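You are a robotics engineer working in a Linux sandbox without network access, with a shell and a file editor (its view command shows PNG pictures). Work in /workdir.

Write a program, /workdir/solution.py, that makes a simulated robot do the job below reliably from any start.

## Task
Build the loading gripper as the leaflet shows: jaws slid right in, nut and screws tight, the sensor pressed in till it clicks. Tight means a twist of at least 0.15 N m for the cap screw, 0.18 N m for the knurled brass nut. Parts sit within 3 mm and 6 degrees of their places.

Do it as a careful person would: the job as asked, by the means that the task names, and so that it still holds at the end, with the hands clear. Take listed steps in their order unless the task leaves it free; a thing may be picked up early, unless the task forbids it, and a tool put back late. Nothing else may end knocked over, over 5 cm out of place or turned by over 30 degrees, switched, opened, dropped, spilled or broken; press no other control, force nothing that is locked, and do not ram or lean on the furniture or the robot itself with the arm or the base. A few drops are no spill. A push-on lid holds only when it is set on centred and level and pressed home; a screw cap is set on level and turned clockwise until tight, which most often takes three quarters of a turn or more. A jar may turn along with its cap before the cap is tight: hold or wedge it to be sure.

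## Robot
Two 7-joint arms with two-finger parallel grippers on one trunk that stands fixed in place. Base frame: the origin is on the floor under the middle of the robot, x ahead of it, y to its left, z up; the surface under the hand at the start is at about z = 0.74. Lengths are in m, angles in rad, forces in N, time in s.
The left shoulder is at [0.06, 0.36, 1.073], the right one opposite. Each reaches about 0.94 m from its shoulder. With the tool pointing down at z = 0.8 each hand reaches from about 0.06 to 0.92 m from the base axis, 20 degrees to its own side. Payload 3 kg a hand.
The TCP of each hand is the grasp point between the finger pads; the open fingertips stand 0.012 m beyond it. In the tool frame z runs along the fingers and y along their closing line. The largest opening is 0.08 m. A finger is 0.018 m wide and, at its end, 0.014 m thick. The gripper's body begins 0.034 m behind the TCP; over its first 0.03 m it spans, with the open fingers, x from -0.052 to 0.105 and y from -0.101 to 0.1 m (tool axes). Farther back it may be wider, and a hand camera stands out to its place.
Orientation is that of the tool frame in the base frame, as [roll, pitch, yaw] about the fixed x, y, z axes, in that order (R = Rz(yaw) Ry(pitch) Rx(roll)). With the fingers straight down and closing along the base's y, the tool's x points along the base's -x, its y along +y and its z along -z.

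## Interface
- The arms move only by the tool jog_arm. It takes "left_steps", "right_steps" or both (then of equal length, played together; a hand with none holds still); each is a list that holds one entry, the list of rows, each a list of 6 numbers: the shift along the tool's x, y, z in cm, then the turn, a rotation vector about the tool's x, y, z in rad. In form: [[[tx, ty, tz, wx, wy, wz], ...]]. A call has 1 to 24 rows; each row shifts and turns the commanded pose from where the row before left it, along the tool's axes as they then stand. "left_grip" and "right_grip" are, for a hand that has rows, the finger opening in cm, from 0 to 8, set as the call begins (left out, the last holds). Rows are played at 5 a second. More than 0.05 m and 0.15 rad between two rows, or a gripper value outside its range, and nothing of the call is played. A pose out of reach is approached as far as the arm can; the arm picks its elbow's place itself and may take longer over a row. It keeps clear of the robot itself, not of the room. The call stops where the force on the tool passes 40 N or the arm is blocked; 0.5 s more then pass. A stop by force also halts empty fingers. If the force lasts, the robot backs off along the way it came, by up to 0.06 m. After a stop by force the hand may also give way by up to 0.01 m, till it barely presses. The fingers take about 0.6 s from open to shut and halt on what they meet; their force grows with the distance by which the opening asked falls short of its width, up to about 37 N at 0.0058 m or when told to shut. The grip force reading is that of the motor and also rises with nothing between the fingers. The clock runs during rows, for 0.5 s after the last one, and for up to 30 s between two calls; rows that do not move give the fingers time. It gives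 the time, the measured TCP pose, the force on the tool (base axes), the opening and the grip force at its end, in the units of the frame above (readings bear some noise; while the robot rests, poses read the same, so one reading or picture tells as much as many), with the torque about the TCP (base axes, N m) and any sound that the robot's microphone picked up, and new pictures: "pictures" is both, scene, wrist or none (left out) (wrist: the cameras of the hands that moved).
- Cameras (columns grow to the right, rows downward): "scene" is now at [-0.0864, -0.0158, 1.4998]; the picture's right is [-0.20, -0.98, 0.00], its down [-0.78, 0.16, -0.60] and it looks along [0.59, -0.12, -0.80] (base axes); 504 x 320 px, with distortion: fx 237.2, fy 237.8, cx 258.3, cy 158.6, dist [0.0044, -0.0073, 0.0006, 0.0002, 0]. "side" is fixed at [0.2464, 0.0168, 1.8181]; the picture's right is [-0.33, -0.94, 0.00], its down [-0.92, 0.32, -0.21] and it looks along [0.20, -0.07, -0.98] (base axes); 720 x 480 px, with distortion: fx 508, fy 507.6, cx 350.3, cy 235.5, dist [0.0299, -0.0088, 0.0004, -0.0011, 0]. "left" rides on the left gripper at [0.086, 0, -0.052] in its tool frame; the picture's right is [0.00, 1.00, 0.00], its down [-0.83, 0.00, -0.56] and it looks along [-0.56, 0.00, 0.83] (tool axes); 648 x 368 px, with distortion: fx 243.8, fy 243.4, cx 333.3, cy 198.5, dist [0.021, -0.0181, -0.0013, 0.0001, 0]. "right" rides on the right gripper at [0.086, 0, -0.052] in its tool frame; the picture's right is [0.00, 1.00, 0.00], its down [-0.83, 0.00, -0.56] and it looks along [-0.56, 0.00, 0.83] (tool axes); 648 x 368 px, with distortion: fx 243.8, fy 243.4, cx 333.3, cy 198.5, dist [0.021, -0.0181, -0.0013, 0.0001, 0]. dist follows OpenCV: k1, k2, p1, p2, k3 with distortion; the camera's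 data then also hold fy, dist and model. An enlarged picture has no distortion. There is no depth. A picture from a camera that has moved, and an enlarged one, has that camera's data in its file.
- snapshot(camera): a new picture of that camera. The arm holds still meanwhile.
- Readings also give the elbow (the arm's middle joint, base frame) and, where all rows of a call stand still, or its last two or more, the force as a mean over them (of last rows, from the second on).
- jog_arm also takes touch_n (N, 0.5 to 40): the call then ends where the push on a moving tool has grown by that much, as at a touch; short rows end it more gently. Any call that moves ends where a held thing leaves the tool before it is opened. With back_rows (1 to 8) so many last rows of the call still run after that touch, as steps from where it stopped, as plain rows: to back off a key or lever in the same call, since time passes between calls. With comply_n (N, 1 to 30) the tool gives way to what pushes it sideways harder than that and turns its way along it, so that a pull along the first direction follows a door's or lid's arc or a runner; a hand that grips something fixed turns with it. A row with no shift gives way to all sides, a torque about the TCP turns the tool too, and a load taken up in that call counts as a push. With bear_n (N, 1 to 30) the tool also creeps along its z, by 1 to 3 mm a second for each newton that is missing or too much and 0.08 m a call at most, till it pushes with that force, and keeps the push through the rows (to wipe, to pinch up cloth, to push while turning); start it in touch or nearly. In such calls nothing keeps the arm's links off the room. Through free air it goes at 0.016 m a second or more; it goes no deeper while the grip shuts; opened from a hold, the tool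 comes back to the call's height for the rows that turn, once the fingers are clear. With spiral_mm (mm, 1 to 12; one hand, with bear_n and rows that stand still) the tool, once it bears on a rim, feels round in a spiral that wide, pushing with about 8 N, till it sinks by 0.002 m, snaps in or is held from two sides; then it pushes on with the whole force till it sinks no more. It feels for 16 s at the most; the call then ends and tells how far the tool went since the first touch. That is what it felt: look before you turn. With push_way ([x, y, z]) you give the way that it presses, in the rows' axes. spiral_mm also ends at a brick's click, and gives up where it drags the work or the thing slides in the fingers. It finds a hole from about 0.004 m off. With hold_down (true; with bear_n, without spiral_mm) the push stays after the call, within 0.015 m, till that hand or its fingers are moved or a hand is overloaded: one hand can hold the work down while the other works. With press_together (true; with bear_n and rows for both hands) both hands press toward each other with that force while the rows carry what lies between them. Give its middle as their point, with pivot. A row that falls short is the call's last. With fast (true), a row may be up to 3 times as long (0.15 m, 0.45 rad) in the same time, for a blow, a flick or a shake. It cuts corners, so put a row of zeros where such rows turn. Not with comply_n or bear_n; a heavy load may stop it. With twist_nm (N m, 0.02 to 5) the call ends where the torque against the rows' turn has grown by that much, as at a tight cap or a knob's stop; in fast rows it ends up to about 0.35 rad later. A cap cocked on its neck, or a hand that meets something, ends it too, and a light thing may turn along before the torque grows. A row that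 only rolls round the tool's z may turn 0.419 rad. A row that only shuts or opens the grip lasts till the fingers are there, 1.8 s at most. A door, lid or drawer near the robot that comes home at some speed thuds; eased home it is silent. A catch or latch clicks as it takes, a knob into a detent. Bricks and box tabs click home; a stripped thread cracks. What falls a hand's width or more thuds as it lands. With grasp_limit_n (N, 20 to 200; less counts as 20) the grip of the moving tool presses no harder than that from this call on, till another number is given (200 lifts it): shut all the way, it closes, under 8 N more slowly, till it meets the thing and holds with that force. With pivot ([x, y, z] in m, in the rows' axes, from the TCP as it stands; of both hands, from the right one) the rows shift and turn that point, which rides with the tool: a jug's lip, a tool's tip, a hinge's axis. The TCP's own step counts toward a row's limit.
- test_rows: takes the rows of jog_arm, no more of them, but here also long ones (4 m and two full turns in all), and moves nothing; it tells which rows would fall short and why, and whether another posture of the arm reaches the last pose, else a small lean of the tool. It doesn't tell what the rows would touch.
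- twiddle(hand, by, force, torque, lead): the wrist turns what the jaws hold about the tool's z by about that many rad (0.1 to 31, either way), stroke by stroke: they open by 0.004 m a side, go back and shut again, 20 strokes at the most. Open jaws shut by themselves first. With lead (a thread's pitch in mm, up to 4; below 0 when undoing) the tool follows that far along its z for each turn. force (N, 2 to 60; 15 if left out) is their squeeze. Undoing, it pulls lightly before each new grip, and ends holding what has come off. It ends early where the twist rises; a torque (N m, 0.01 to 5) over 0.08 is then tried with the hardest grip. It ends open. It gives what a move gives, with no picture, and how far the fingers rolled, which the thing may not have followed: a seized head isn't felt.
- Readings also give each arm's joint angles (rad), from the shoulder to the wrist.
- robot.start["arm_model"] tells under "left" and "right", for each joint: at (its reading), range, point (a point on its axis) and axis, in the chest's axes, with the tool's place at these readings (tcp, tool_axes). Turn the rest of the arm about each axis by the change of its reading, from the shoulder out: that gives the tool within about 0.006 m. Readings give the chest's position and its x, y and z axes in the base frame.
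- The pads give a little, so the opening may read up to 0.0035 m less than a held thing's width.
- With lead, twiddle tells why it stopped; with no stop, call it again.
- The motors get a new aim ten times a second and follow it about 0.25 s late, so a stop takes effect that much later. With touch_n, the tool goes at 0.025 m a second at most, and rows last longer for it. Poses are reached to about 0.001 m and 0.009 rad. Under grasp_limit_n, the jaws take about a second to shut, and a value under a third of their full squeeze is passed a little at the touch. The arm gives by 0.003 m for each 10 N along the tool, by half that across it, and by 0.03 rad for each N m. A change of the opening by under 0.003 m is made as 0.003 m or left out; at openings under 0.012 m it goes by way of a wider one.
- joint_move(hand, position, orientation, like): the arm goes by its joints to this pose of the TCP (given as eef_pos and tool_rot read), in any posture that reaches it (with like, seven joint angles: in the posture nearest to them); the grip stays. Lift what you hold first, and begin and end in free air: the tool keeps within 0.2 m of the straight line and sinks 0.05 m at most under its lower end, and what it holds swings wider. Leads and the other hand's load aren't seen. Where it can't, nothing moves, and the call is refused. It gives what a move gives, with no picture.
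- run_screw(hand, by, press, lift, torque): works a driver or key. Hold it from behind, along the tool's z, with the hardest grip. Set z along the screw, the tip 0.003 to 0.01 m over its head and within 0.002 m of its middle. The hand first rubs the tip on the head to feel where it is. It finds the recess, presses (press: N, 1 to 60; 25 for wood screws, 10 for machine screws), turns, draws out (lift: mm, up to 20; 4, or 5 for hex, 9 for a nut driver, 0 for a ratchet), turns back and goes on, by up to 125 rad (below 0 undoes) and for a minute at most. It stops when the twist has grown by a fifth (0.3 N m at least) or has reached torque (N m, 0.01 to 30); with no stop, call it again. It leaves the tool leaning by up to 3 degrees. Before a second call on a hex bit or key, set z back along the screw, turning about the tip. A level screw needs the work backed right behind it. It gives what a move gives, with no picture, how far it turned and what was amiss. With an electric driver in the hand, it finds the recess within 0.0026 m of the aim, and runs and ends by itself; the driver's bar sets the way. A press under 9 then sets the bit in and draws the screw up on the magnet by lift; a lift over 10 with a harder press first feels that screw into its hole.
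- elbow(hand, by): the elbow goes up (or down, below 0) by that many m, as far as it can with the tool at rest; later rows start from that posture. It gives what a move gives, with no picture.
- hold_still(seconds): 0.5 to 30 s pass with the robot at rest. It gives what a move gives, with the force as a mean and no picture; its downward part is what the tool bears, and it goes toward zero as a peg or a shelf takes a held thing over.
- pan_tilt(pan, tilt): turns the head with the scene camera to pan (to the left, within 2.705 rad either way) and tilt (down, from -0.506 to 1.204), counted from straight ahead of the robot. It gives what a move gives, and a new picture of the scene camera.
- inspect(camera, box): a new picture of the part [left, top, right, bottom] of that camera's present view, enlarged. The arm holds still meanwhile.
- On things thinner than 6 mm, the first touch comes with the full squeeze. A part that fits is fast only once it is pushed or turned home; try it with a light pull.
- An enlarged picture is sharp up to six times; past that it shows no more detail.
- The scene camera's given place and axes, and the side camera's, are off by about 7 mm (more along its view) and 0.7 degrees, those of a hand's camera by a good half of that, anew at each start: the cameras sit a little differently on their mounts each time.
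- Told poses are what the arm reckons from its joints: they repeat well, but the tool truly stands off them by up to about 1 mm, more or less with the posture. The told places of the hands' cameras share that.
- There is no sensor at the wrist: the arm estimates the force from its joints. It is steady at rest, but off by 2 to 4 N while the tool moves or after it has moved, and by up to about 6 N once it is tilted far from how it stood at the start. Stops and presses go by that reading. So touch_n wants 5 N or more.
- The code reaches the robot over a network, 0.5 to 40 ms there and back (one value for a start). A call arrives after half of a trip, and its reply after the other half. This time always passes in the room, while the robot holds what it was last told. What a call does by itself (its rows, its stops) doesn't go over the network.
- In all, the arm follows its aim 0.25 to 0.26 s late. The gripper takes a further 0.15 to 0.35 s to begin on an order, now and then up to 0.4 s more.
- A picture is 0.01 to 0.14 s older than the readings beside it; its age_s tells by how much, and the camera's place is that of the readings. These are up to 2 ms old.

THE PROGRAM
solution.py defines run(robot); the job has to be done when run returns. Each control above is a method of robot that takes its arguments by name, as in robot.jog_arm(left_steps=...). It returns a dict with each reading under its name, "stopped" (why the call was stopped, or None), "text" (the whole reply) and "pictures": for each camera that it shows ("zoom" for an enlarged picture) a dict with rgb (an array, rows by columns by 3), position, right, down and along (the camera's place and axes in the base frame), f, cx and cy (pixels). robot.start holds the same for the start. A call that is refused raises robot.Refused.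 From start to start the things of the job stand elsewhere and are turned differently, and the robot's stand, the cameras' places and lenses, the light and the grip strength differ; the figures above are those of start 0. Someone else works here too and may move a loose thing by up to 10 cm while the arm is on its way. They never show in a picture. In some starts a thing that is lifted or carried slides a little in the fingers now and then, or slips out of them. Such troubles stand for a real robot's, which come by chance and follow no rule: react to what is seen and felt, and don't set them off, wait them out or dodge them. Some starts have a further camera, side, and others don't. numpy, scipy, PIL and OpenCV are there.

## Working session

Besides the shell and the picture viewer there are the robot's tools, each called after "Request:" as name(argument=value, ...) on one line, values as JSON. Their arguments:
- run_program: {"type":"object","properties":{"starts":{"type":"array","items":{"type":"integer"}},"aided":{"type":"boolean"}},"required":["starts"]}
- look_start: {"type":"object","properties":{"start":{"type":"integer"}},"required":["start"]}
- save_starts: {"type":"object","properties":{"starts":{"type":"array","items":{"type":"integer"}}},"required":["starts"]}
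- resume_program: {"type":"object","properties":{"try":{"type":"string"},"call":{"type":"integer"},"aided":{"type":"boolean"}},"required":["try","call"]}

Start 0 reads:
clock: 0.0
left_eef_pos: [0.6704, 0.1673, 1.0572]
left_tool_rot: [3.141, 0.0, 3.14]
left_force: [0.0, 0.0, 0.0]
left_torque: [0.0, 0.0, 0.0]
left_width: 0.0801
left_grip_force: 0.0
left_joint angles: [0.218, 0.291, 0.098, 1.719, -0.03, 1.133, 0.325]
left_elbow: [0.2231, 0.3148, 1.3519]
right_eef_pos: [0.5359, -0.3637, 1.0791]
right_tool_rot: [3.141, 0.0, -3.142]
right_force: [0.0, 0.0, 0.0]
right_torque: [0.0, 0.0, 0.0]
right_width: 0.0801
right_grip_force: 0.2
right_joint angles: [-0.007, -0.218, 0.0, 2.293, 0.0, 1.066, -0.007]
right_elbow: [0.072, -0.36, 1.3989]
chest position: [0.0, 0.0001, 1.073]
chest axes: [[1.0, 0.0, 0.0], [0.0, 1.0, 0.0], [0.0, 0.0, 1.0]]
head pan, tilt: [-0.201, 0.923]
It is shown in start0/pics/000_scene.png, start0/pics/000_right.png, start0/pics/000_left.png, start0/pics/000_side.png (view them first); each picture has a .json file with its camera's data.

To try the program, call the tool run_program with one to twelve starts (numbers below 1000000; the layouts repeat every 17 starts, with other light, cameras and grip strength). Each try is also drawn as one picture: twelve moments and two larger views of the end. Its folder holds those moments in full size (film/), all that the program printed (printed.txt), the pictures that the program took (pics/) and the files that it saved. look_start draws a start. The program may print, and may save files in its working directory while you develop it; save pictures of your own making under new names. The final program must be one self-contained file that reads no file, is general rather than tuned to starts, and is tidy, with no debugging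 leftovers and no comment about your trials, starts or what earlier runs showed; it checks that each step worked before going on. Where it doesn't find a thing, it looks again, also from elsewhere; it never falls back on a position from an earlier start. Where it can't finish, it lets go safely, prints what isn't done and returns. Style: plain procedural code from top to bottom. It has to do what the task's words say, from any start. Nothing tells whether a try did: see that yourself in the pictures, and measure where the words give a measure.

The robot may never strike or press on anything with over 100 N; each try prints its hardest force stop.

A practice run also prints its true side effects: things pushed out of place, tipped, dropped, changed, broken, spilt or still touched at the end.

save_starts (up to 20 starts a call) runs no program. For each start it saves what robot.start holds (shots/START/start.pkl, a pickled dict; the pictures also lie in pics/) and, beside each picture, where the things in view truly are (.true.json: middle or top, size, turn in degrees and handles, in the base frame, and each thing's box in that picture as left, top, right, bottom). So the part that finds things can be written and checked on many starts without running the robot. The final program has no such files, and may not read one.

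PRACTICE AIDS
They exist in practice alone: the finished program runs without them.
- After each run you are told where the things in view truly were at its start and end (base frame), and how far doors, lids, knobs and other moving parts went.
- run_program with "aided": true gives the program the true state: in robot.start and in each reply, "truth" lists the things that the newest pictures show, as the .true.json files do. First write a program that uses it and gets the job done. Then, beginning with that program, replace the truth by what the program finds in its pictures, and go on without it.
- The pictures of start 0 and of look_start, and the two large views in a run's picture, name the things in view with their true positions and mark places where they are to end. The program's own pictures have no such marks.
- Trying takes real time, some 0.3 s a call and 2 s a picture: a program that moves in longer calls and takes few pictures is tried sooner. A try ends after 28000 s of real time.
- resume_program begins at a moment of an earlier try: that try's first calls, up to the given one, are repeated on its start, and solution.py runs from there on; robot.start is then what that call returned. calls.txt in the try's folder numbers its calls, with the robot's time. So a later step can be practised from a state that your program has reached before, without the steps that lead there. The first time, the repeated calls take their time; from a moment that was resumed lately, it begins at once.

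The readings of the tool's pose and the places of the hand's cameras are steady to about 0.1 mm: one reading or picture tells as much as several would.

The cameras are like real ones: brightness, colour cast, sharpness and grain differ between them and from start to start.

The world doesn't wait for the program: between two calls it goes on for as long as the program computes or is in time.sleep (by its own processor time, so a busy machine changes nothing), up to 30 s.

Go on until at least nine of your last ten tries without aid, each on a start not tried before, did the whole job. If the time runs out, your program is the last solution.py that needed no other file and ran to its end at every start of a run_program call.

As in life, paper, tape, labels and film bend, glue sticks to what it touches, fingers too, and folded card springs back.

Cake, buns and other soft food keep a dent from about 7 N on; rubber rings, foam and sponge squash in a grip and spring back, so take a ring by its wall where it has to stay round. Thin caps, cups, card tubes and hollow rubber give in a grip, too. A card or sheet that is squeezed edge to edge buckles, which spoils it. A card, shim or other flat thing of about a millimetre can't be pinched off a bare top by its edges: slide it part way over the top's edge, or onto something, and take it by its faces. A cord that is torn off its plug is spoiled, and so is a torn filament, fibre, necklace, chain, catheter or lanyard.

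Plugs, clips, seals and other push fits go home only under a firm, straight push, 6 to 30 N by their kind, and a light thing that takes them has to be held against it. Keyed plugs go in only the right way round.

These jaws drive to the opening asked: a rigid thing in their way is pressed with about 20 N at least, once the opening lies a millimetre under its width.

```bash
cd /workdir; ls -laR . | head -50; for f in start0/pics/*.json; do echo $f; cat $f; echo; done; nproc; free -g; python3 -c "import cv2, scipy, numpy; print(cv2.__version__, scipy.__version__, numpy.__version__)"; python3 --version; pip list 2>/dev/null
```

```text
.:
total 16
drwxr-xr-x  4 agent agent 4096 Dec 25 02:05 .
drwxr-xr-x 22 root  root  4096 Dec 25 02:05 ..
drwxr-xr-x  2 agent agent 4096 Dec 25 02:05 pics
drwxr-xr-x  3 agent agent 4096 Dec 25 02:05 start0

./pics:
total 8
drwxr-xr-x 2 agent agent 4096 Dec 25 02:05 .
drwxr-xr-x 4 agent agent 4096 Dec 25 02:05 ..

./start0:
total 12
drwxr-xr-x 3 agent agent 4096 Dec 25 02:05 .
drwxr-xr-x 4 agent agent 4096 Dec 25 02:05 ..
drwxr-xr-x 2 agent agent 4096 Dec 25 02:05 pics

./start0/pics:
total 1392
drwxr-xr-x 2 agent agent   4096 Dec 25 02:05 .
drwxr-xr-x 3 agent agent   4096 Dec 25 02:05 ..
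-rw-r--r-- 1 agent agent    274 Jan  1  1970 000_left.json
-rw-r--r-- 1 agent agent 317116 Jan  1  1970 000_left.png
-rw-r--r-- 1 agent agent    274 Jan  1  1970 000_right.json
-rw-r--r-- 1 agent agent 367700 Jan  1  1970 000_right.png
-rw-r--r-- 1 agent agent    276 Jan  1  1970 000_scene.json
-rw-r--r-- 1 agent agent 272539 Jan  1  1970 000_scene.png
-rw-r--r-- 1 agent agent    278 Jan  1  1970 000_side.json
-rw-r--r-- 1 agent agent 437592 Jan  1  1970 000_side.png
start0/pics/000_left.json
{"position": [0.5843, 0.1681, 1.1092], "right": [0.0006, 1.0, -0.0003], "down": [0.8269, -0.0003, 0.5623], "along": [0.5623, -0.0005, -0.827], "f": 243.8, "cx": 333.3, "cy": 198.5, "fy": 243.4, "dist": [0.021, -0.0181, -0.0013, 0.0001, 0], "model": "radial", "age_s": 0.116}
start0/pics/000_right.json
{"position": [0.4492, -0.3645, 1.1308], "right": [-0.0007, 1.0, 0.0002], "down": [0.8272, 0.0004, 0.5621], "along": [0.5621, 0.0005, -0.8272], "f": 243.8, "cx": 333.3, "cy": 198.5, "fy": 243.4, "dist": [0.021, -0.0181, -0.0013, 0.0001, 0], "model": "radial", "age_s": 0.122}
start0/pics/000_scene.json
{"position": [-0.0864, -0.0158, 1.4998], "right": [-0.1992, -0.98, 0.0], "down": [-0.7818, 0.1589, -0.603], "along": [0.5909, -0.1201, -0.7977], "f": 237.2, "cx": 258.3, "cy": 158.6, "fy": 237.8, "dist": [0.0044, -0.0073, 0.0006, 0.0002, 0], "model": "radial", "age_s": 0.135}
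start0/pics/000_side.json
{"position": [0.2464, 0.0168, 1.8181], "right": [-0.3317, -0.9434, 0.0], "down": [-0.9224, 0.3244, -0.2098], "along": [0.1979, -0.0696, -0.9777], "f": 508.0, "cx": 350.3, "cy": 235.5, "fy": 507.6, "dist": [0.0299, -0.0088, 0.0004, -0.0011, 0], "model": "radial", "age_s": 0.134}
2
               total        used        free      shared  buff/cache   available
Mem:               3           0           3           0           0           3
Swap:              0           0           0
4.12.0 1.16.1 2.3.5
Python 3.13.15
```

View /workdir/start0/pics/000_scene.png

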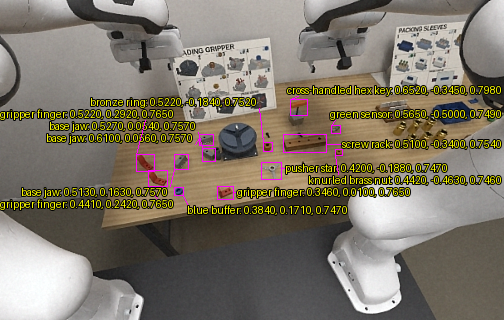

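View /workdir/start0/pics/000_side.png

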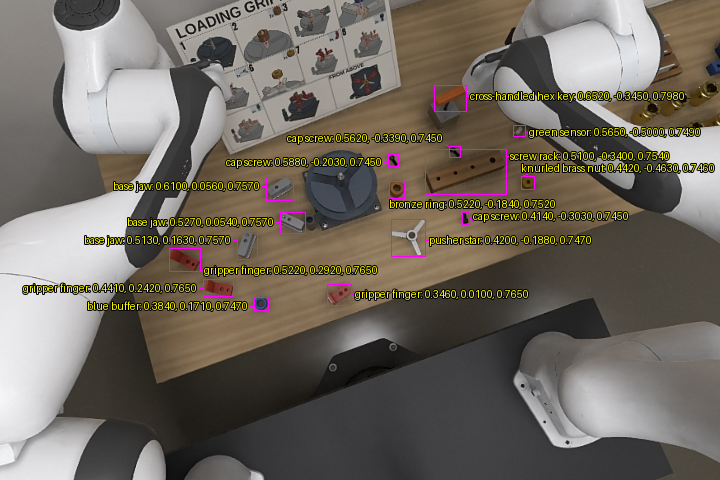

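View /workdir/start0/pics/000_left.png

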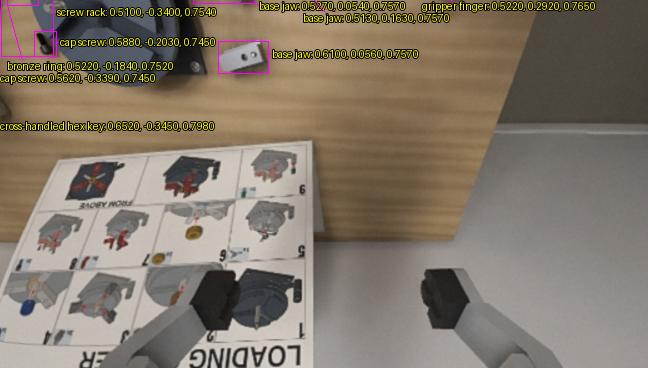

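View /workdir/start0/pics/000_right.png

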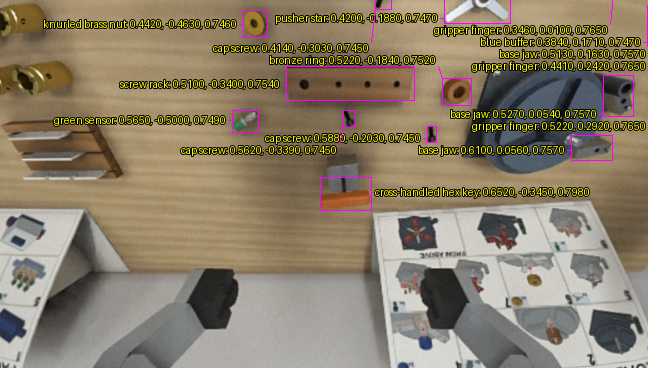

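Request:
save_starts(starts=[0,1,2,3,4,5,6,7,8,9,10,11,12,13,14,15,16])

```text
shots/0: start.pkl, pics/000_scene.true.json, pics/000_right.true.json, pics/000_left.true.json, pics/000_side.true.json
shots/1: start.pkl, pics/000_scene.true.json, pics/000_right.true.json, pics/000_left.true.json, pics/000_side.true.json
shots/2: start.pkl, pics/000_scene.true.json, pics/000_right.true.json, pics/000_left.true.json, pics/000_side.true.json
shots/3: start.pkl, pics/000_scene.true.json, pics/000_right.true.json, pics/000_left.true.json, pics/000_side.true.json
shots/4: start.pkl, pics/000_scene.true.json, pics/000_right.true.json, pics/000_left.true.json, pics/000_side.true.json
shots/5: start.pkl, pics/000_scene.true.json, pics/000_right.true.json, pics/000_left.true.json, pics/000_side.true.json
shots/6: start.pkl, pics/000_scene.true.json, pics/000_right.true.json, pics/000_left.true.json, pics/000_side.true.json
shots/7: start.pkl, pics/000_scene.true.json, pics/000_right.true.json, pics/000_left.true.json, pics/000_side.true.json
shots/8: start.pkl, pics/000_scene.true.json, pics/000_right.true.json, pics/000_left.true.json, pics/000_side.true.json
shots/9: start.pkl, pics/000_scene.true.json, pics/000_right.true.json, pics/000_left.true.json, pics/000_side.true.json
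shots/10: start.pkl, pics/000_scene.true.json, pics/000_right.true.json, pics/000_left.true.json, pics/000_side.true.json
shots/11: start.pkl, pics/000_scene.true.json, pics/000_right.true.json, pics/000_left.true.json, pics/000_side.true.json
shots/12: start.pkl, pics/000_scene.true.json, pics/000_right.true.json, pics/000_left.true.json, pics/000_side.true.json
shots/13: start.pkl, pics/000_scene.true.json, pics/000_right.true.json, pics/000_left.true.json, pics/000_side.true.json
shots/14: start.pkl, pics/000_scene.true.json, pics/000_right.true.json, pics/000_left.true.json, pics/000_side.true.json
shots/15: start.pkl, pics/000_scene.true.json, pics/000_right.true.json, pics/000_left.true.json, pics/000_side.true.json
shots/16: start.pkl, pics/000_scene.true.json, pics/000_right.true.json, pics/000_left.true.json, pics/000_side.true.json
```

```bash
cd /workdir; ls -R shots | head -40; cat shots/0/pics/*side.true.json
```

```text
shots:
0
1
10
11
12
13
14
15
16
2
3
4
5
6
7
8
9

shots/0:
pics
start.pkl

shots/0/pics:
000_left.json
000_left.png
000_left.true.json
000_right.json
000_right.png
000_right.true.json
000_scene.json
000_scene.png
000_scene.true.json
000_side.json
000_side.png
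000_side.true.json

shots/1:
pics
start.pkl
{"time_s": 0.0, "things": [{"name": "base jaw", "centre": [0.61, 0.056, 0.757], "size": [0.052, 0.026, 0.034], "yaw": 103.0, "tilt": 0, "foot_top_z": [0.74, 0.774], "box": [266, 177, 293, 200]}, {"name": "gripper finger", "centre": [0.346, 0.01, 0.765], "size": [0.047, 0.022, 0.05], "yaw": -73.0, "tilt": 0, "foot_top_z": [0.74, 0.79], "box": [327, 284, 351, 305]}, {"name": "base jaw", "centre": [0.527, 0.054, 0.757], "size": [0.052, 0.026, 0.034], "yaw": 45.0, "tilt": 0, "foot_top_z": [0.74, 0.774], "box": [280, 212, 305, 233]}, {"name": "gripper finger", "centre": [0.441, 0.242, 0.765], "size": [0.047, 0.022, 0.05], "yaw": -120.0, "tilt": 0, "foot_top_z": [0.74, 0.79], "box": [203, 279, 233, 296]}, {"name": "base jaw", "centre": [0.513, 0.163, 0.757], "size": [0.052, 0.026, 0.034], "yaw": -36.0, "tilt": 0, "foot_top_z": [0.74, 0.774], "box": [237, 231, 257, 259]}, {"name": "gripper finger", "centre": [0.522, 0.292, 0.765], "size": [0.047, 0.022, 0.05], "yaw": -138.0, "tilt": 0, "foot_top_z": [0.74, 0.79], "box": [169, 248, 200, 271]}, {"name": "bronze ring", "centre": [0.522, -0.184, 0.752], "size": [0.032, 0.032, 0.024], "yaw": 47.0, "tilt": 0, "foot_top_z": [0.74, 0.764], "box": [389, 181, 404, 198]}, {"name": "blue buffer", "centre": [0.384, 0.171, 0.747], "size": [0.026, 0.026, 0.014], "yaw": -87.0, "tilt": 0, "foot_top_z": [0.74, 0.754], "box": [254, 297, 268, 310]}, {"name": "pusher star", "centre": [0.42, -0.188, 0.747], "size": [0.081, 0.072, 0.013], "yaw": -148.0, "tilt": 0, "foot_top_z": [0.74, 0.753], "box": [391, 219, 425, 256]}, {"name": "cap screw", "centre": [0.588, -0.203, 0.745], "size": [0.013, 0.013, 0.025], "yaw": 140.0, "tilt": 79, "foot_top_z": [0.735, 0.756], "box": [388, 154, 398, 166]}, {"name": "cap screw",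 "centre": [0.414, -0.303, 0.745], "size": [0.013, 0.013, 0.025], "yaw": 37.0, "tilt": 79, "foot_top_z": [0.735, 0.756], "box": [462, 212, 469, 224]}, {"name": "cap screw", "centre": [0.562, -0.339, 0.745], "size": [0.013, 0.013, 0.025], "yaw": 153.0, "tilt": 79, "foot_top_z": [0.735, 0.756], "box": [449, 146, 460, 157]}, {"name": "knurled brass nut", "centre": [0.442, -0.463, 0.746], "size": [0.027, 0.027, 0.012], "yaw": 117.0, "tilt": 0, "foot_top_z": [0.74, 0.752], "box": [521, 176, 534, 189]}, {"name": "green sensor", "centre": [0.565, -0.5, 0.749], "size": [0.019, 0.019, 0.046], "yaw": 10.0, "tilt": 94, "foot_top_z": [0.737, 0.762], "box": [513, 125, 525, 136]}, {"name": "cross-handled hex key", "centre": [0.652, -0.345, 0.798], "size": [0.072, 0.018, 0.105], "yaw": -83.0, "tilt": 0, "foot_top_z": [0.746, 0.851], "box": [434, 85, 466, 111]}, {"name": "screw rack", "centre": [0.51, -0.34, 0.754], "size": [0.17, 0.04, 0.028], "yaw": -90.0, "tilt": 0, "foot_top_z": [0.74, 0.768], "box": [425, 149, 506, 194]}]}
```

```bash
cd /workdir; cat > tools_tmp.py <<'E'
import pickle, json, numpy as np, cv2
s=pickle.load(open('shots/0/start.pkl','rb'))
for k,v in s.items():
    if k=='pictures':
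        for c,p in v.items(): print(c,{a:(b if a!='rgb' else b.shape) for a,b in p.items()})
    else: print(k,v)
for i in range(17):
    s=pickle.load(open(f'shots/{i}/start.pkl','rb'))
    print(i,list(s['pictures']),s['left_eef_pos'],s['right_eef_pos'],s['left_tool_rot'],s['right_tool_rot'],s['chest position'],s['head pan, tilt'] if 'head pan, tilt' in s else '')
E
python3 tools_tmp.py
```

```text
stopped None
text clock: 0.0
left_eef_pos: [0.6704, 0.1673, 1.0572]
left_tool_rot: [3.141, 0.0, 3.14]
left_force: [0.0, 0.0, 0.0]
left_torque: [0.0, 0.0, 0.0]
left_width: 0.0801
left_grip_force: 0.0
left_joint angles: [0.218, 0.291, 0.098, 1.719, -0.03, 1.133, 0.325]
left_elbow: [0.2231, 0.3148, 1.3519]
right_eef_pos: [0.5359, -0.3637, 1.0791]
right_tool_rot: [3.141, 0.0, -3.142]
right_force: [0.0, 0.0, 0.0]
right_torque: [0.0, 0.0, 0.0]
right_width: 0.0801
right_grip_force: 0.2
right_joint angles: [-0.007, -0.218, 0.0, 2.293, 0.0, 1.066, -0.007]
right_elbow: [0.072, -0.36, 1.3989]
chest position: [0.0, 0.0001, 1.073]
chest axes: [[1.0, 0.0, 0.0], [0.0, 1.0, 0.0], [0.0, 0.0, 1.0]]
head pan, tilt: [-0.201, 0.923]
clock 0.0
left_eef_pos [0.6704, 0.1673, 1.0572]
left_tool_rot [3.141, 0.0, 3.14]
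left_force [0.0, 0.0, 0.0]
left_torque [0.0, 0.0, 0.0]
left_width 0.0801
left_grip_force 0.0
left_joint angles [0.218, 0.291, 0.098, 1.719, -0.03, 1.133, 0.325]
left_elbow [0.2231, 0.3148, 1.3519]
right_eef_pos [0.5359, -0.3637, 1.0791]
right_tool_rot [3.141, 0.0, -3.142]
right_force [0.0, 0.0, 0.0]
right_torque [0.0, 0.0, 0.0]
right_width 0.0801
right_grip_force 0.2
right_joint angles [-0.007, -0.218, 0.0, 2.293, 0.0, 1.066, -0.007]
right_elbow [0.072, -0.36, 1.3989]
chest position [0.0, 0.0001, 1.073]
chest axes [[1.0, 0.0, 0.0], [0.0, 1.0, 0.0], [0.0, 0.0, 1.0]]
head pan, tilt [-0.201, 0.923]
scene {'position': array([-0.0864, -0.0158,  1.4998]), 'right': array([-0.1992, -0.98  ,  0.    ]), 'down': array([-0.7818,  0.1589, -0.603 ]), 'along': array([ 0.5909, -0.1201, -0.7977]), 'f': 237.2, 'cx': 258.3, 'cy': 158.6, 'fy': 237.8, 'dist': array([ 0.0044, -0.0073,  0.0006,  0.0002,  0.    ]), 'model': 'radial', 'age_s': 0.135, 'rgb': (320, 504, 3)}
right {'position': array([ 0.4492, -0.3645,  1.1308]), 'right': array([-7.e-04,  1.e+00,  2.e-04]), 'down': array([8.272e-01, 4.000e-04, 5.621e-01]), 'along': array([ 5.621e-01,  5.000e-04, -8.272e-01]), 'f': 243.8, 'cx': 333.3, 'cy': 198.5, 'fy': 243.4, 'dist': array([ 0.021 , -0.0181, -0.0013,  0.0001,  0.    ]), 'model': 'radial', 'age_s': 0.122, 'rgb': (368, 648, 3)}
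left {'position': array([0.5843, 0.1681, 1.1092]), 'right': array([ 6.e-04,  1.e+00, -3.e-04]), 'down': array([ 8.269e-01, -3.000e-04,  5.623e-01]), 'along': array([ 5.623e-01, -5.000e-04, -8.270e-01]), 'f': 243.8, 'cx': 333.3, 'cy': 198.5, 'fy': 243.4, 'dist': array([ 0.021 , -0.0181, -0.0013,  0.0001,  0.    ]), 'model': 'radial', 'age_s': 0.116, 'rgb': (368, 648, 3)}
side {'position': array([0.2464, 0.0168, 1.8181]), 'right': array([-0.3317, -0.9434,  0.    ]), 'down': array([-0.9224,  0.3244, -0.2098]), 'along': array([ 0.1979, -0.0696, -0.9777]), 'f': 508.0, 'cx': 350.3, 'cy': 235.5, 'fy': 507.6, 'dist': array([ 0.0299, -0.0088,  0.0004, -0.0011,  0.    ]), 'model': 'radial', 'age_s': 0.134, 'rgb': (480, 720, 3)}
arm_model {'left': {'at': [0.21852, 0.2906, 0.09791, 1.71915, -0.03037, 1.13307, 0.32411], 'range': [[-2.86234, 2.86234], [-1.72788, 1.72788], [-2.86234, 2.86234], [0.10472, 3.03687], [-2.86234, 2.86234], [-0.57596, 3.12414], [-3.64774, 2.07694]], 'point': [[0.06, 0.36, 0.0], [0.06, 0.36, 0.0], [0.1484, 0.3404, 0.3027], [0.2235, 0.3154, 0.2792], [0.5869, 0.1955, 0.1912], [0.5869, 0.1955, 0.1912], [0.6703, 0.1673, 0.0842]], 'axis': [[0.0, 0.0, -1.0], [0.2168, 0.9762, 0.0], [-0.2798, 0.0621, -0.9581], [0.3072, 0.9512, -0.028], [-0.8583, 0.2896, 0.4237], [0.3195, 0.9476, -0.0005], [-0.0001, 0.0006, 1.0]], 'slides': [False, False, False, False, False, False, False], 'tcp': [0.6704, 0.1672, -0.0158], 'tool_axes': [[-1.0, 0.001, -0.0001], [0.001, 1.0, -0.0006], [0.0001, -0.0006, -1.0]]}, 'right': {'at': [-0.00681, -0.21886, -0.0007, 2.29424, 0.0, 1.06675, -0.00785], 'range': [[-2.86234, 2.86234], [-1.72788, 1.72788], [-2.86234, 2.86234], [0.10472, 3.03687], [-2.86234, 2.86234], [-0.57596, 3.12414], [-3.64774, 2.07694]], 'point': [[0.06, -0.36, 0.0], [0.06, -0.36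, 0.0], [-0.0086, -0.3595, 0.3085], [0.0719, -0.3601, 0.3264], [0.4479, -0.3629, 0.213], [0.4479, -0.3629, 0.213], [0.5359, -0.3635, 0.106]], 'axis': [[0.0, 0.0, 1.0], [0.0067, 1.0, 0.0], [-0.2172, 0.0015, 0.9761], [0.0074, 1.0, 0.0001], [0.8754, -0.0064, -0.4834], [0.0073, 1.0, 0.0001], [-0.0004, 0.0001, -1.0]], 'slides': [False, False, False, False, False, False, False], 'tcp': [0.5358, -0.3635, 0.006], 'tool_axes': [[-1.0, -0.0005, 0.0004], [-0.0005, 1.0, 0.0001], [-0.0004, 0.0001, -1.0]]}}
0 ['scene', 'right', 'left', 'side'] [0.6704, 0.1673, 1.0572] [0.5359, -0.3637, 1.0791] [3.141, 0.0, 3.14] [3.141, 0.0, -3.142] [0.0, 0.0001, 1.073] [-0.201, 0.923]
1 ['scene', 'right', 'left', 'side'] [0.58, 0.2009, 1.1326] [0.5226, -0.2649, 1.0821] [3.142, 0.0, -3.141] [3.141, 0.0, -3.142] [-0.0, 0.0, 1.0729] [-0.209, 0.988]
2 ['scene', 'right', 'left', 'side'] [0.5097, 0.1983, 1.1049] [0.4991, -0.1694, 1.0538] [-3.142, 0.0, -3.142] [3.141, -0.002, -3.141] [-0.0001, -0.0001, 1.073] [-0.192, 0.988]
3 ['scene', 'right', 'left', 'side'] [0.5098, 0.303, 1.0614] [0.6003, -0.1814, 1.1105] [-3.141, 0.0, -3.141] [3.142, 0.0, -3.141] [-0.0, 0.0001, 1.073] [0.037, 0.869]
4 ['scene', 'right', 'left', 'side'] [0.5166, 0.0916, 1.1001] [0.4841, -0.3172, 1.1266] [-3.142, 0.0, -3.142] [-3.14, 0.0, -3.138] [-0.0, -0.0, 1.073] [-0.141, 0.92]
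5 ['scene', 'right', 'left', 'side'] [0.5757, 0.3632, 1.1248] [0.5296, -0.1931, 1.0521] [3.142, 0.0, -3.141] [-3.142, 0.0, 3.14] [-0.0, 0.0, 1.0729] [0.005, 0.955]
6 ['scene', 'right', 'left', 'side'] [0.6349, 0.2686, 1.1093] [0.5064, -0.2198, 1.0498] [-3.141, 0.002, 3.141] [3.141, 0.0, 3.141] [0.0, -0.0, 1.073] [0.052, 0.911]
7 ['scene', 'right', 'left', 'side'] [0.5533, 0.2985, 1.0417] [0.5734, -0.1971, 1.0657] [3.141, 0.0, -3.142] [3.142, 0.001, -3.142] [-0.0002, 0.0001, 1.073] [-0.014, 0.829]
8 ['scene', 'right', 'left', 'side'] [0.6093, 0.2672, 1.0389] [0.6527, -0.2316, 1.0942] [-3.142, 0.0, -3.141] [3.141, 0.0, 3.141] [-0.0001, -0.0001, 1.0731] [0.045, 0.794]
9 ['scene', 'right', 'left', 'side'] [0.5418, 0.1363, 1.1292] [0.5125, -0.3924, 1.0719] [-3.141, -0.001, 3.141] [-3.142, -0.002, 3.141] [-0.0001, -0.0, 1.0731] [-0.202, 0.892]
10 ['scene', 'right', 'left', 'side'] [0.5189, 0.3162, 1.091] [0.5434, -0.1155, 1.0788] [-3.141, 0.0, -3.141] [3.141, -0.002, -3.141] [-0.0, 0.0, 1.073] [0.007, 0.939]
11 ['scene', 'right', 'left', 'side'] [0.5373, 0.317, 1.1115] [0.6496, -0.1905, 1.1356] [-3.142, 0.0, 3.141] [-3.14, -0.002, 3.141] [0.0, 0.0001, 1.0731] [-0.052, 0.981]
12 ['scene', 'right', 'left', 'side'] [0.5541, 0.2733, 1.1088] [0.6271, -0.169, 1.1278] [3.14, 0.0, 3.14] [-3.142, 0.0, 3.141] [-0.0001, -0.0, 1.073] [0.035, 0.864]
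13 ['scene', 'right', 'left', 'side'] [0.6117, 0.3403, 1.1012] [0.5664, -0.1102, 1.0855] [3.14, 0.001, -3.141] [-3.141, 0.0, -3.142] [-0.0001, -0.0001, 1.0729] [-0.047, 0.927]
14 ['scene', 'right', 'left', 'side'] [0.5004, 0.3484, 1.1148] [0.5164, -0.1604, 1.1117] [-3.141, 0.0, -3.141] [3.141, 0.0, 3.142] [-0.0, 0.0002, 1.0731] [0.0, 0.862]
15 ['scene', 'right', 'left', 'side'] [0.4745, 0.259, 1.1251] [0.6362, -0.1623, 1.088] [-3.141, 0.002, -3.142] [3.14, 0.0, 3.138] [0.0, -0.0001, 1.0731] [0.012, 0.89]
16 ['scene', 'right', 'left', 'side'] [0.4871, 0.2868, 1.0786] [0.5812, -0.2054, 1.0305] [3.142, 0.002, -3.14] [-3.141, 0.0, 3.141] [0.0001, 0.0001, 1.073] [0.047, 0.906]
```

```bash
cd /workdir; mkdir -p v; python3 -c "
import cv2,numpy as np
ims=[cv2.imread(f'shots/{i}/pics/000_side.png') for i in range(17)]
for k in range(3):
    a=ims[k*6:k*6+6]
    while len(a)<6: a.append(np.zeros_like(a[0]))
    cv2.imwrite(f'v/side{k}.png',np.vstack([np.hstack(a[j*2:j*2+2]) for j in range(3)]))
"
```

```text
(no output)
```

View /workdir/v/side0.png

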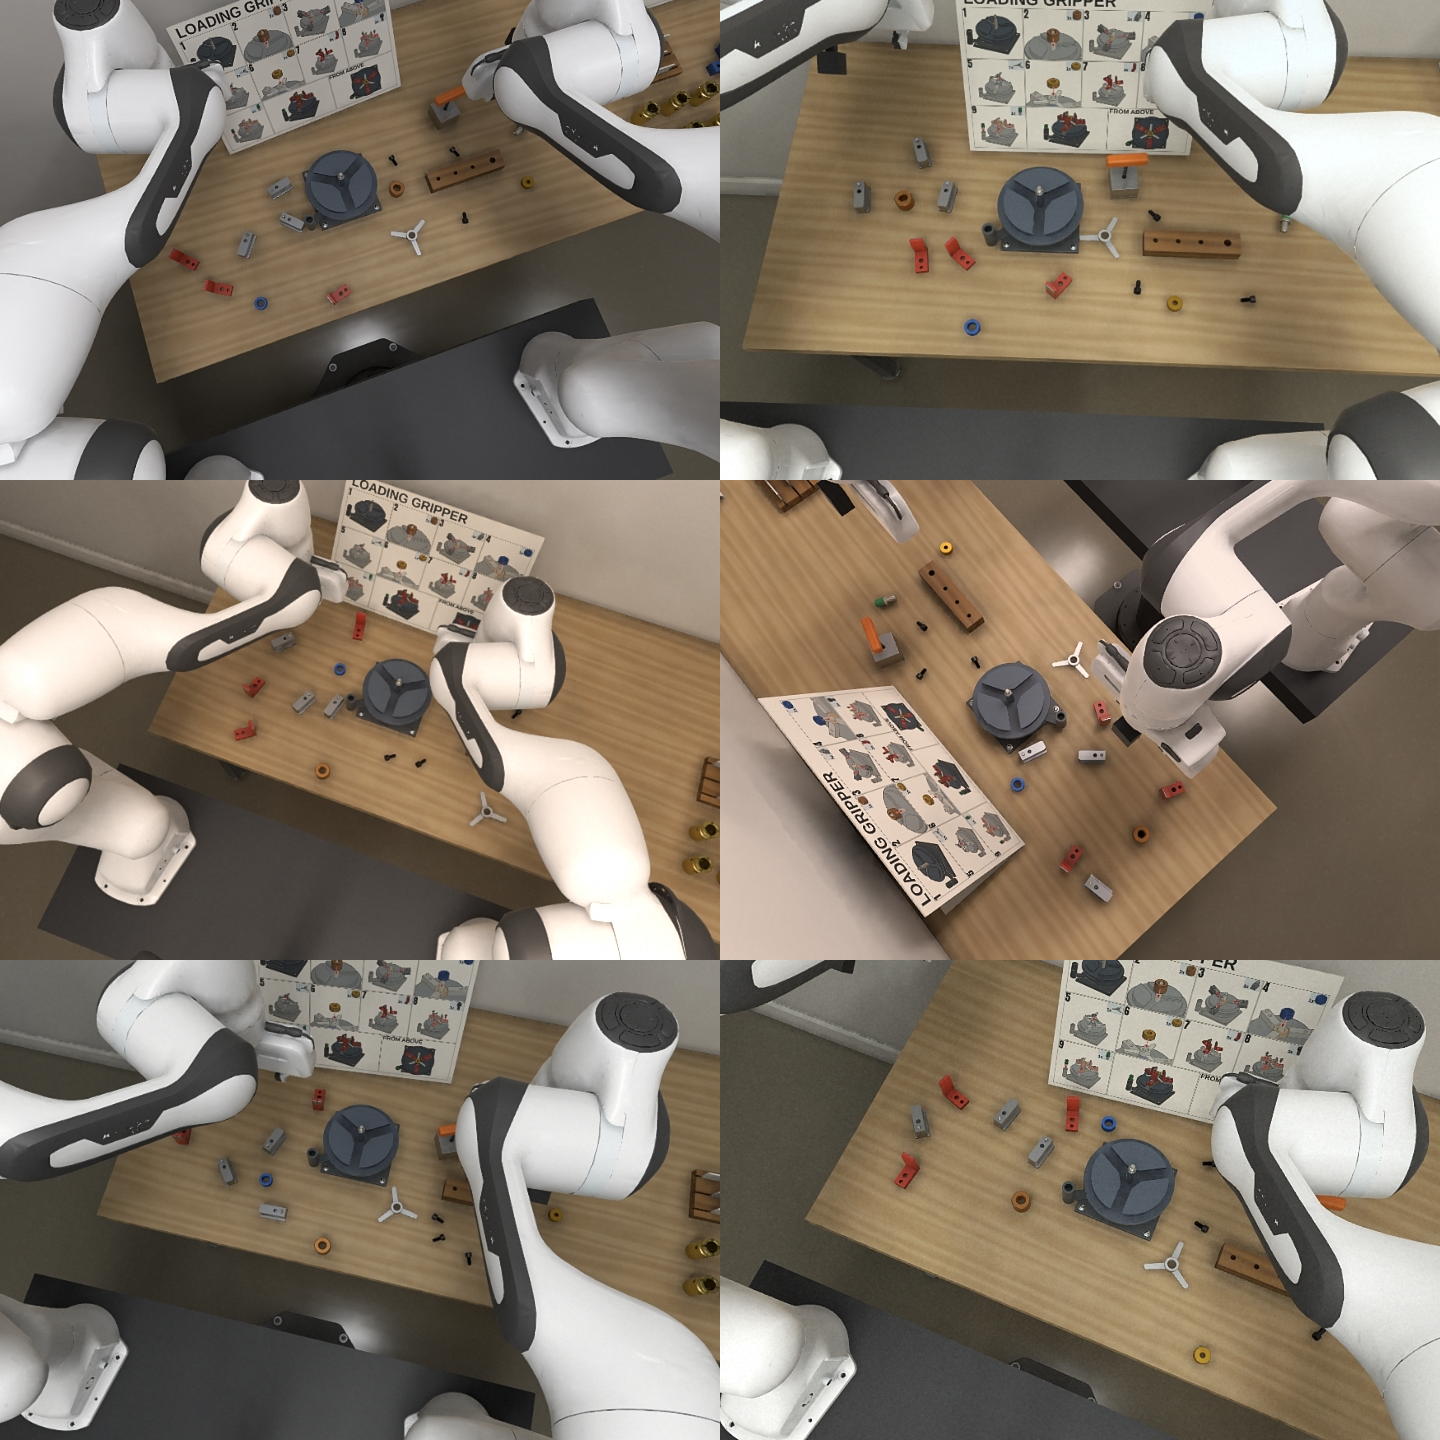

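```bash
cd /workdir; cat > solution.py <<'E'
import numpy as np, cv2
from scipy.spatial.transform import Rotation as Rot
def run(robot):
    s=robot.start
    r=robot.jog_arm(left_steps=[[[0,3,0,0,0,0]]*8], right_steps=[[[0,-3,0,0,0,0]]*8])
    print(r['text'])
    print(r.keys())
    r=robot.inspect(camera='side',box=[150,0,420,170])
    print(r['text']); print({k:(v if k!='rgb' else v.shape) for k,v in r['pictures']['zoom'].items()})
    r=robot.inspect(camera='side',box=[290,140,400,240])
    print(r['text']); print({k:(v if k!='rgb' else v.shape) for k,v in r['pictures']['zoom'].items()})
    r=robot.inspect(camera='scene',box=[165,30,285,125])
    print(r['text']); print({k:(v if k!='rgb' else v.shape) for k,v in r['pictures']['zoom'].items()})
    print(r.get('truth'))
E
```

```text
(no output)
```

Request:
run_program(starts=[0], aided=true)

```text
start 0: the program ran to its end; ended at 2 s after 4 calls; force stops 0; side effects: none; picture: runs/002_start0/film.png
truly, at the start (base frame, m): base jaw middle [0.61, 0.056, 0.757], turned 103.0 degrees; gripper finger middle [0.346, 0.01, 0.765], turned -73.0 degrees; base jaw middle [0.527, 0.054, 0.757], turned 45.0 degrees; gripper finger middle [0.441, 0.242, 0.765], turned -120.0 degrees; base jaw middle [0.513, 0.163, 0.757], turned -36.0 degrees; gripper finger middle [0.522, 0.292, 0.765], turned -138.0 degrees; bronze ring middle [0.522, -0.184, 0.752], turned 47.0 degrees; blue buffer middle [0.384, 0.171, 0.747], turned -87.0 degrees; pusher star middle [0.42, -0.188, 0.747], turned -148.0 degrees; cap screw middle [0.588, -0.203, 0.745], turned 140.0 degrees; cap screw middle [0.414, -0.303, 0.745], turned 37.0 degrees; cap screw middle [0.562, -0.339, 0.745], turned 153.0 degrees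; knurled brass nut middle [0.442, -0.463, 0.746], turned 117.0 degrees; green sensor middle [0.565, -0.5, 0.749], turned 10.0 degrees; cross-handled hex key middle [0.652, -0.345, 0.798], turned -83.0 degrees; screw rack middle [0.51, -0.34, 0.754], turned -90.0 degrees
truly, at the end (base frame, m): base jaw middle [0.61, 0.056, 0.757], turned 103.0 degrees; gripper finger middle [0.346, 0.01, 0.765], turned -73.0 degrees; base jaw middle [0.527, 0.054, 0.757], turned 45.0 degrees; gripper finger middle [0.441, 0.242, 0.765], turned -120.0 degrees; base jaw middle [0.513, 0.163, 0.757], turned -36.0 degrees; gripper finger middle [0.522, 0.292, 0.765], turned -138.0 degrees; bronze ring middle [0.522, -0.184, 0.752], turned 47.0 degrees; blue buffer middle [0.384, 0.171, 0.747], turned -87.0 degrees; pusher star middle [0.42, -0.188, 0.747], turned -148.0 degrees; cap screw middle [0.588, -0.203, 0.745], turned 140.0 degrees; cap screw middle [0.414, -0.303, 0.745], turned 37.0 degrees; cap screw middle [0.562, -0.339, 0.745], turned 153.0 degrees; knurled brass nut middle [0.442, -0.463, 0.746], turned 117.0 degrees; green sensor middle [0.565, -0.5, 0.749], turned 10.0 degrees; plated sleeve middle [0.497, -0.76, 0.769], turned 95.0 degrees; plated sleeve middle [0.425, -0.76, 0.769], turned -16.0 degrees
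': array([-0.1991, -0.98  ,  0.    ]), 'down': array([-0.7818,  0.1589, -0.603 ]), 'along': array([ 0.5909, -0.1201, -0.7977]), 'f': 797.3, 'cx': 363.9, 'cy': 431.5, 'age_s': 0.133, 'rgb': (319, 504, 3)}
[{'name': 'base jaw', 'centre': [0.61, 0.056, 0.757], 'size': [0.052, 0.026, 0.034], 'yaw': 103.0, 'tilt': 0, 'foot_top_z': [0.74, 0.774]}, {'name': 'gripper finger', 'centre': [0.346, 0.01, 0.765], 'size': [0.047, 0.022, 0.05], 'yaw': -73.0, 'tilt': 0, 'foot_top_z': [0.74, 0.79]}, {'name': 'base jaw', 'centre': [0.527, 0.054, 0.757], 'size': [0.052, 0.026, 0.034], 'yaw': 45.0, 'tilt': 0, 'foot_top_z': [0.74, 0.774]}, {'name': 'gripper finger', 'centre': [0.441, 0.242, 0.765], 'size': [0.047, 0.022, 0.05], 'yaw': -120.0, 'tilt': 0, 'foot_top_z': [0.74, 0.79]}, {'name': 'base jaw', 'centre': [0.513, 0.163, 0.757], 'size': [0.052, 0.026, 0.034], 'yaw': -36.0, 'tilt': 0, 'foot_top_z': [0.74, 0.774]}, {'name': 'gripper finger', 'centre': [0.522, 0.292, 0.765], 'size': [0.047, 0.022, 0.05], 'yaw': -138.0, 'tilt': 0, 'foot_top_z': [0.74, 0.79]}, {'name': 'bronze ring', 'centre': [0.522, -0.184, 0.752], 'size': [0.032, 0.032, 0.024], 'yaw': 47.0, 'tilt': 0, 'foot_top_z': [0.74, 0.764]}, {'name': 'blue buffer', 'centre': [0.384, 0.171, 0.747], 'size': [0.026, 0.026, 0.014], 'yaw': -87.0, 'tilt': 0, 'foot_top_z': [0.74, 0.754]}, {'name': 'pusher star', 'centre': [0.42, -0.188, 0.747], 'size': [0.081, 0.072, 0.013], 'yaw': -148.0, 'tilt': 0, 'foot_top_z': [0.74, 0.753]}, {'name': 'cap screw', 'centre': [0.588, -0.203, 0.745], 'size': [0.013, 0.013, 0.025], 'yaw': 140.0, 'tilt': 79, 'foot_top_z': [0.735, 0.756]}, {'name': 'cap screw', 'centre': [0.414, -0.303, 0.745], 'size': [0.013, 0.013, 0.025], 'yaw': 37.0, 'tilt': 79, 'foot_top_z': [0.735, 0.756]}, {'name': 'cap screw', 'centre':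 [0.562, -0.339, 0.745], 'size': [0.013, 0.013, 0.025], 'yaw': 153.0, 'tilt': 79, 'foot_top_z': [0.735, 0.756]}, {'name': 'knurled brass nut', 'centre': [0.442, -0.463, 0.746], 'size': [0.027, 0.027, 0.012], 'yaw': 117.0, 'tilt': 0, 'foot_top_z': [0.74, 0.752]}, {'name': 'green sensor', 'centre': [0.565, -0.5, 0.749], 'size': [0.019, 0.019, 0.046], 'yaw': 10.0, 'tilt': 94, 'foot_top_z': [0.737, 0.762]}, {'name': 'plated sleeve', 'centre': [0.497, -0.76, 0.769], 'size': [0.034, 0.034, 0.058], 'yaw': 95.0, 'tilt': 0, 'foot_top_z': [0.74, 0.798]}, {'name': 'plated sleeve', 'centre': [0.425, -0.76, 0.769], 'size': [0.034, 0.034, 0.058], 'yaw': -16.0, 'tilt': 0, 'foot_top_z': [0.74, 0.798]}]
```

```bash
cd /workdir; ls -R runs/002_start0 | head -50; cat runs/002_start0/printed.txt | cut -c1-600 | head -70; cat runs/002_start0/calls.txt
```

```text
runs/002_start0:
calls.txt
film
film.png
pics
printed.txt
solution.py

runs/002_start0/film:
00_0s.png
01_0s.png
02_0s.png
03_0s.png
04_0s.png
05_0s.png
06_2s.png
07_2s.png
08_2s.png
09_2s.png
10_2s.png
11_2s.png

runs/002_start0/pics:
000_left.json
000_left.png
000_right.json
000_right.png
000_scene.json
000_scene.png
000_side.json
000_side.png
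002_zoom.json
002_zoom.png
003_zoom.json
003_zoom.png
004_zoom.json
004_zoom.png
clock: 2.3
left_eef_pos: [0.6706, 0.4075, 1.0573]
left_tool_rot: [-3.14, 0.0, 3.141]
left_force: [2.4, 0.2, 1.0]
left_torque: [-0.08, 0.18, 0.03]
left_width: 0.0801
left_grip_force: 0.0
left_joint angles: [-0.031, 0.204, -0.049, 1.84, 0.012, 1.098, -0.087]
left_elbow: [0.2049, 0.3691, 1.366]
right_eef_pos: [0.5359, -0.6038, 1.0789]
right_tool_rot: [3.139, 0.0, -3.142]
right_force: [0.0, 0.6, -0.2]
right_torque: [-0.09, 0.05, -0.05]
right_width: 0.0801
right_grip_force: 0.0
right_joint angles: [-0.202, -0.045, -0.269, 2.1, -0.012, 1.087, -0.464]
right_elbow: [0.12, -0.395, 1.3919]
left joints allow a turn about the tool's z of: [3.665, -2.094]
right joints allow a turn about the tool's z of: [2.443, -3.142]
chest position: [0.0, 0.0001, 1.073]
chest axes: [[1.0, 0.0001, 0.0], [-0.0001, 1.0, 0.0], [0.0, 0.0, 1.0]]
head pan, tilt: [-0.201, 0.923]
dict_keys(['stopped', 'text', 'clock', 'left_eef_pos', 'left_tool_rot', 'left_force', 'left_torque', 'left_width', 'left_grip_force', 'left_joint angles', 'left_elbow', 'right_eef_pos', 'right_tool_rot', 'right_force', 'right_torque', 'right_width', 'right_grip_force', 'right_joint angles', 'right_elbow', "left joints allow a turn about the tool's z of", "right joints allow a turn about the tool's z of", 'chest position', 'chest axes', 'head pan, tilt', 'truth', 'pictures'])
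2.68 times; it has an f, cx and cy of its own
{'position': array([0.2464, 0.0168, 1.8181]), 'right': array([-0.3317, -0.9434,  0.    ]), 'down': array([-0.9224,  0.3244, -0.2098]), 'along': array([ 0.1979, -0.0696, -0.9777]), 'f': 1360.8, 'cx': 533.2, 'cy': 642.2, 'age_s': 0.115, 'rgb': (482, 720, 3)}
4.82 times; it has an f, cx and cy of its own
{'position': array([0.2464, 0.0168, 1.8181]), 'right': array([-0.3317, -0.9434,  0.    ]), 'down': array([-0.9224,  0.3244, -0.2098]), 'along': array([ 0.1979, -0.0696, -0.9777]), 'f': 2449.6, 'cx': 385.5, 'cy': 460.3, 'age_s': 0.135, 'rgb': (482, 720, 3)}
3.36 times; it has an f, cx and cy of its own
{'position': array([-0.0864, -0.0158,  1.4998]), 'right': array([-0.1991, -0.98  ,  0.    ]), 'down': array([-0.7818,  0.1589, -0.603 ]), 'along': array([ 0.5909, -0.1201, -0.7977]), 'f': 797.3, 'cx': 363.9, 'cy': 431.5, 'age_s': 0.133, 'rgb': (319, 504, 3)}
[{'name': 'base jaw', 'centre': [0.61, 0.056, 0.757], 'size': [0.052, 0.026, 0.034], 'yaw': 103.0, 'tilt': 0, 'foot_top_z': [0.74, 0.774]}, {'name': 'gripper finger', 'centre': [0.346, 0.01, 0.765], 'size': [0.047, 0.022, 0.05], 'yaw': -73.0, 'tilt': 0, 'foot_top_z': [0.74, 0.79]}, {'name': 'base jaw', 'centre': [0.527, 0.054, 0.757], 'size': [0.052, 0.026, 0.034], 'yaw': 45.0, 'tilt': 0, 'foot_top_z': [0.74, 0.774]}, {'name': 'gripper finger', 'centre': [0.441, 0.242, 0.765], 'size': [0.047, 0.022, 0.05], 'yaw': -120.0, 'tilt': 0, 'foot_top_z': [0.74, 0.79]}, {'name': 'base jaw', 'centre': [0
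1 2.3 s jog_arm
2 2.3 s inspect
3 2.3 s inspect
4 2.4 s inspect
```

View /workdir/runs/002_start0/pics/002_zoom.png

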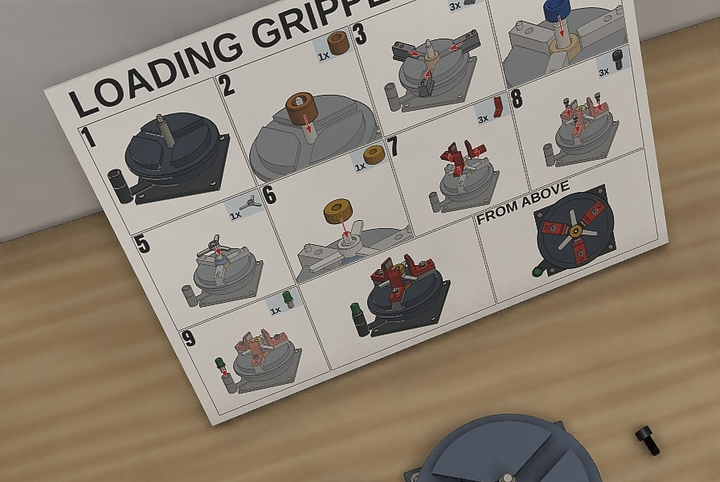

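View /workdir/runs/002_start0/pics/003_zoom.png

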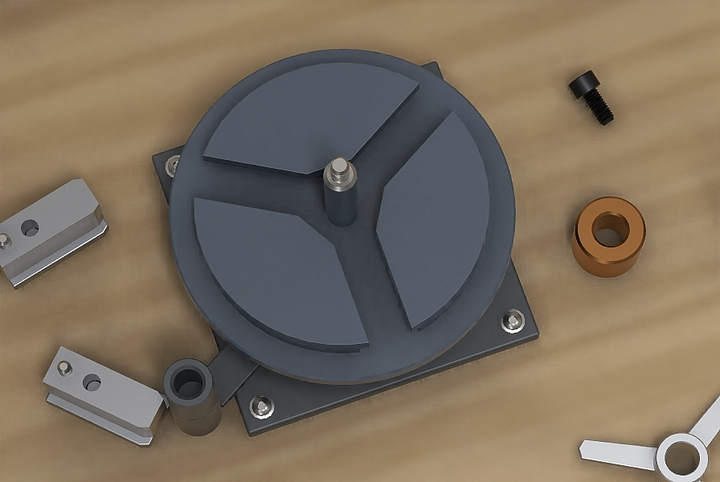

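```bash
cd /workdir; mkdir -p dev; cat > dev/lib0.py <<'E'
import numpy as np, cv2, pickle
from scipy.spatial.transform import Rotation as Rot
np.set_printoptions(precision=4, suppress=True, linewidth=200)
S={}
def note(r):
    if 'left_eef_pos' in r: S['r']=r
    if 'truth' in r: S['truth']=r['truth']
    return r
def pose(h):
    r=S['r']; return np.array(r[h+'_eef_pos']), Rot.from_euler('xyz',r[h+'_tool_rot']).as_matrix()
def Rz(a): return Rot.from_euler('z',a).as_matrix()
def Ry(a): return Rot.from_euler('y',a).as_matrix()
def Rx(a): return Rot.from_euler('x',a).as_matrix()
DOWN=np.diag([-1.,1,-1])
def rows_to(p0,R0,p1,R1,step=0.045,turn=0.14,n=None):
    w=Rot.from_matrix(R0.T@R1).as_rotvec(); d=p1-p0
    if n is None: n=max(1,int(np.ceil(max(np.linalg.norm(d)/step,np.linalg.norm(w)/turn))))
    rows=[];R=R0
    for i in range(n):
        rows.append([float(x) for x in list(R.T@d/n*100)+list(w/n)]); R=R@Rot.from_rotvec(w/n).as_matrix()
    return rows
def move(robot,h,p,R=None,grip=None,step=0.045,turn=0.14,**kw):
    p0,R0=pose(h); R=R0 if R is None else R
    rows=rows_to(p0,R0,np.array(p,float),R,step,turn)
    while rows:
        a={h+'_steps':[rows[:24]]}; rows=rows[24:]
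        if grip is not None: a[h+'_grip']=grip*100
        r=note(robot.jog_arm(**a,**kw))
        if r['stopped']: print('stopped',r['stopped']); break
    return r
def show(h,tag=''):
    r=S['r']; print(tag,'t',r['clock'],'p',r[h+'_eef_pos'],'rot',r[h+'_tool_rot'],'F',r[h+'_force'],'T',r[h+'_torque'],'w',r[h+'_width'],'g',r[h+'_grip_force'],'stop',r['stopped'])
def proj(pic,P):
    d=np.atleast_2d(P)-pic['position']; z=d@pic['along']
    return np.stack([pic['cx']+pic['f']*(d@pic['right'])/z,pic['cy']+pic.get('fy',pic['f'])*(d@pic['down'])/z],-1)
CAM=np.array([0.086,0,-0.052]); CAMR=np.array([[0,1,0],[-0.827,0,-0.5622],[-0.5622,0,0.827]])
def hand_cam(h):
    p,R=pose(h); s=S['start']['pictures'][h]
    return dict(position=p+R@CAM,right=R@CAMR[0],down=R@CAMR[1],along=R@CAMR[2],f=s['f'],cx=s['cx'],cy=s['cy'])
def zoom_at(robot,h,P,half):
    c=hand_cam(h); u,v=proj(c,P)[0]; z=(np.array(P)-c['position'])@c['along']; k=half*c['f']/z
    box=[int(max(0,u-k*1.76)),int(max(0,v-k)),int(min(648,u+k*1.76)),int(min(368,v+k))]
    return robot.inspect(camera=h,box=box)['pictures']['zoom']
def aim(P,dist,az,el,off=0.0):
    """tool pose whose camera looks at P from dist, heading az, el below the horizon; off: the target lies that far above the picture's middle"""
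    tilt=np.arctan2(0.827,0.5622)+off-el
    R=Rz(az)@Ry(-tilt)@DOWN
    d=np.array([np.cos(az)*np.cos(el),np.sin(az)*np.cos(el),-np.sin(el)])
    return np.array(P)-d*dist-R@CAM,R
def begin(robot):
    S['start']=robot.start; note(robot.start)
E
cat > dev/e1.py <<'E'
def run(robot):
    begin(robot)
    move(robot,'left',[0.6,0.45,1.08])
    h='right'
    move(robot,h,[0.58,-0.08,1.08],Ry(-0.0)@DOWN)
    show(h)
    r=robot.snapshot(camera=h)
    move(robot,h,[0.62,-0.08,1.03],Ry(-0.35)@DOWN)
    show(h)
    r=robot.snapshot(camera=h)
E
cat dev/lib0.py dev/e1.py > solution.py
```

```text
(no output)
```

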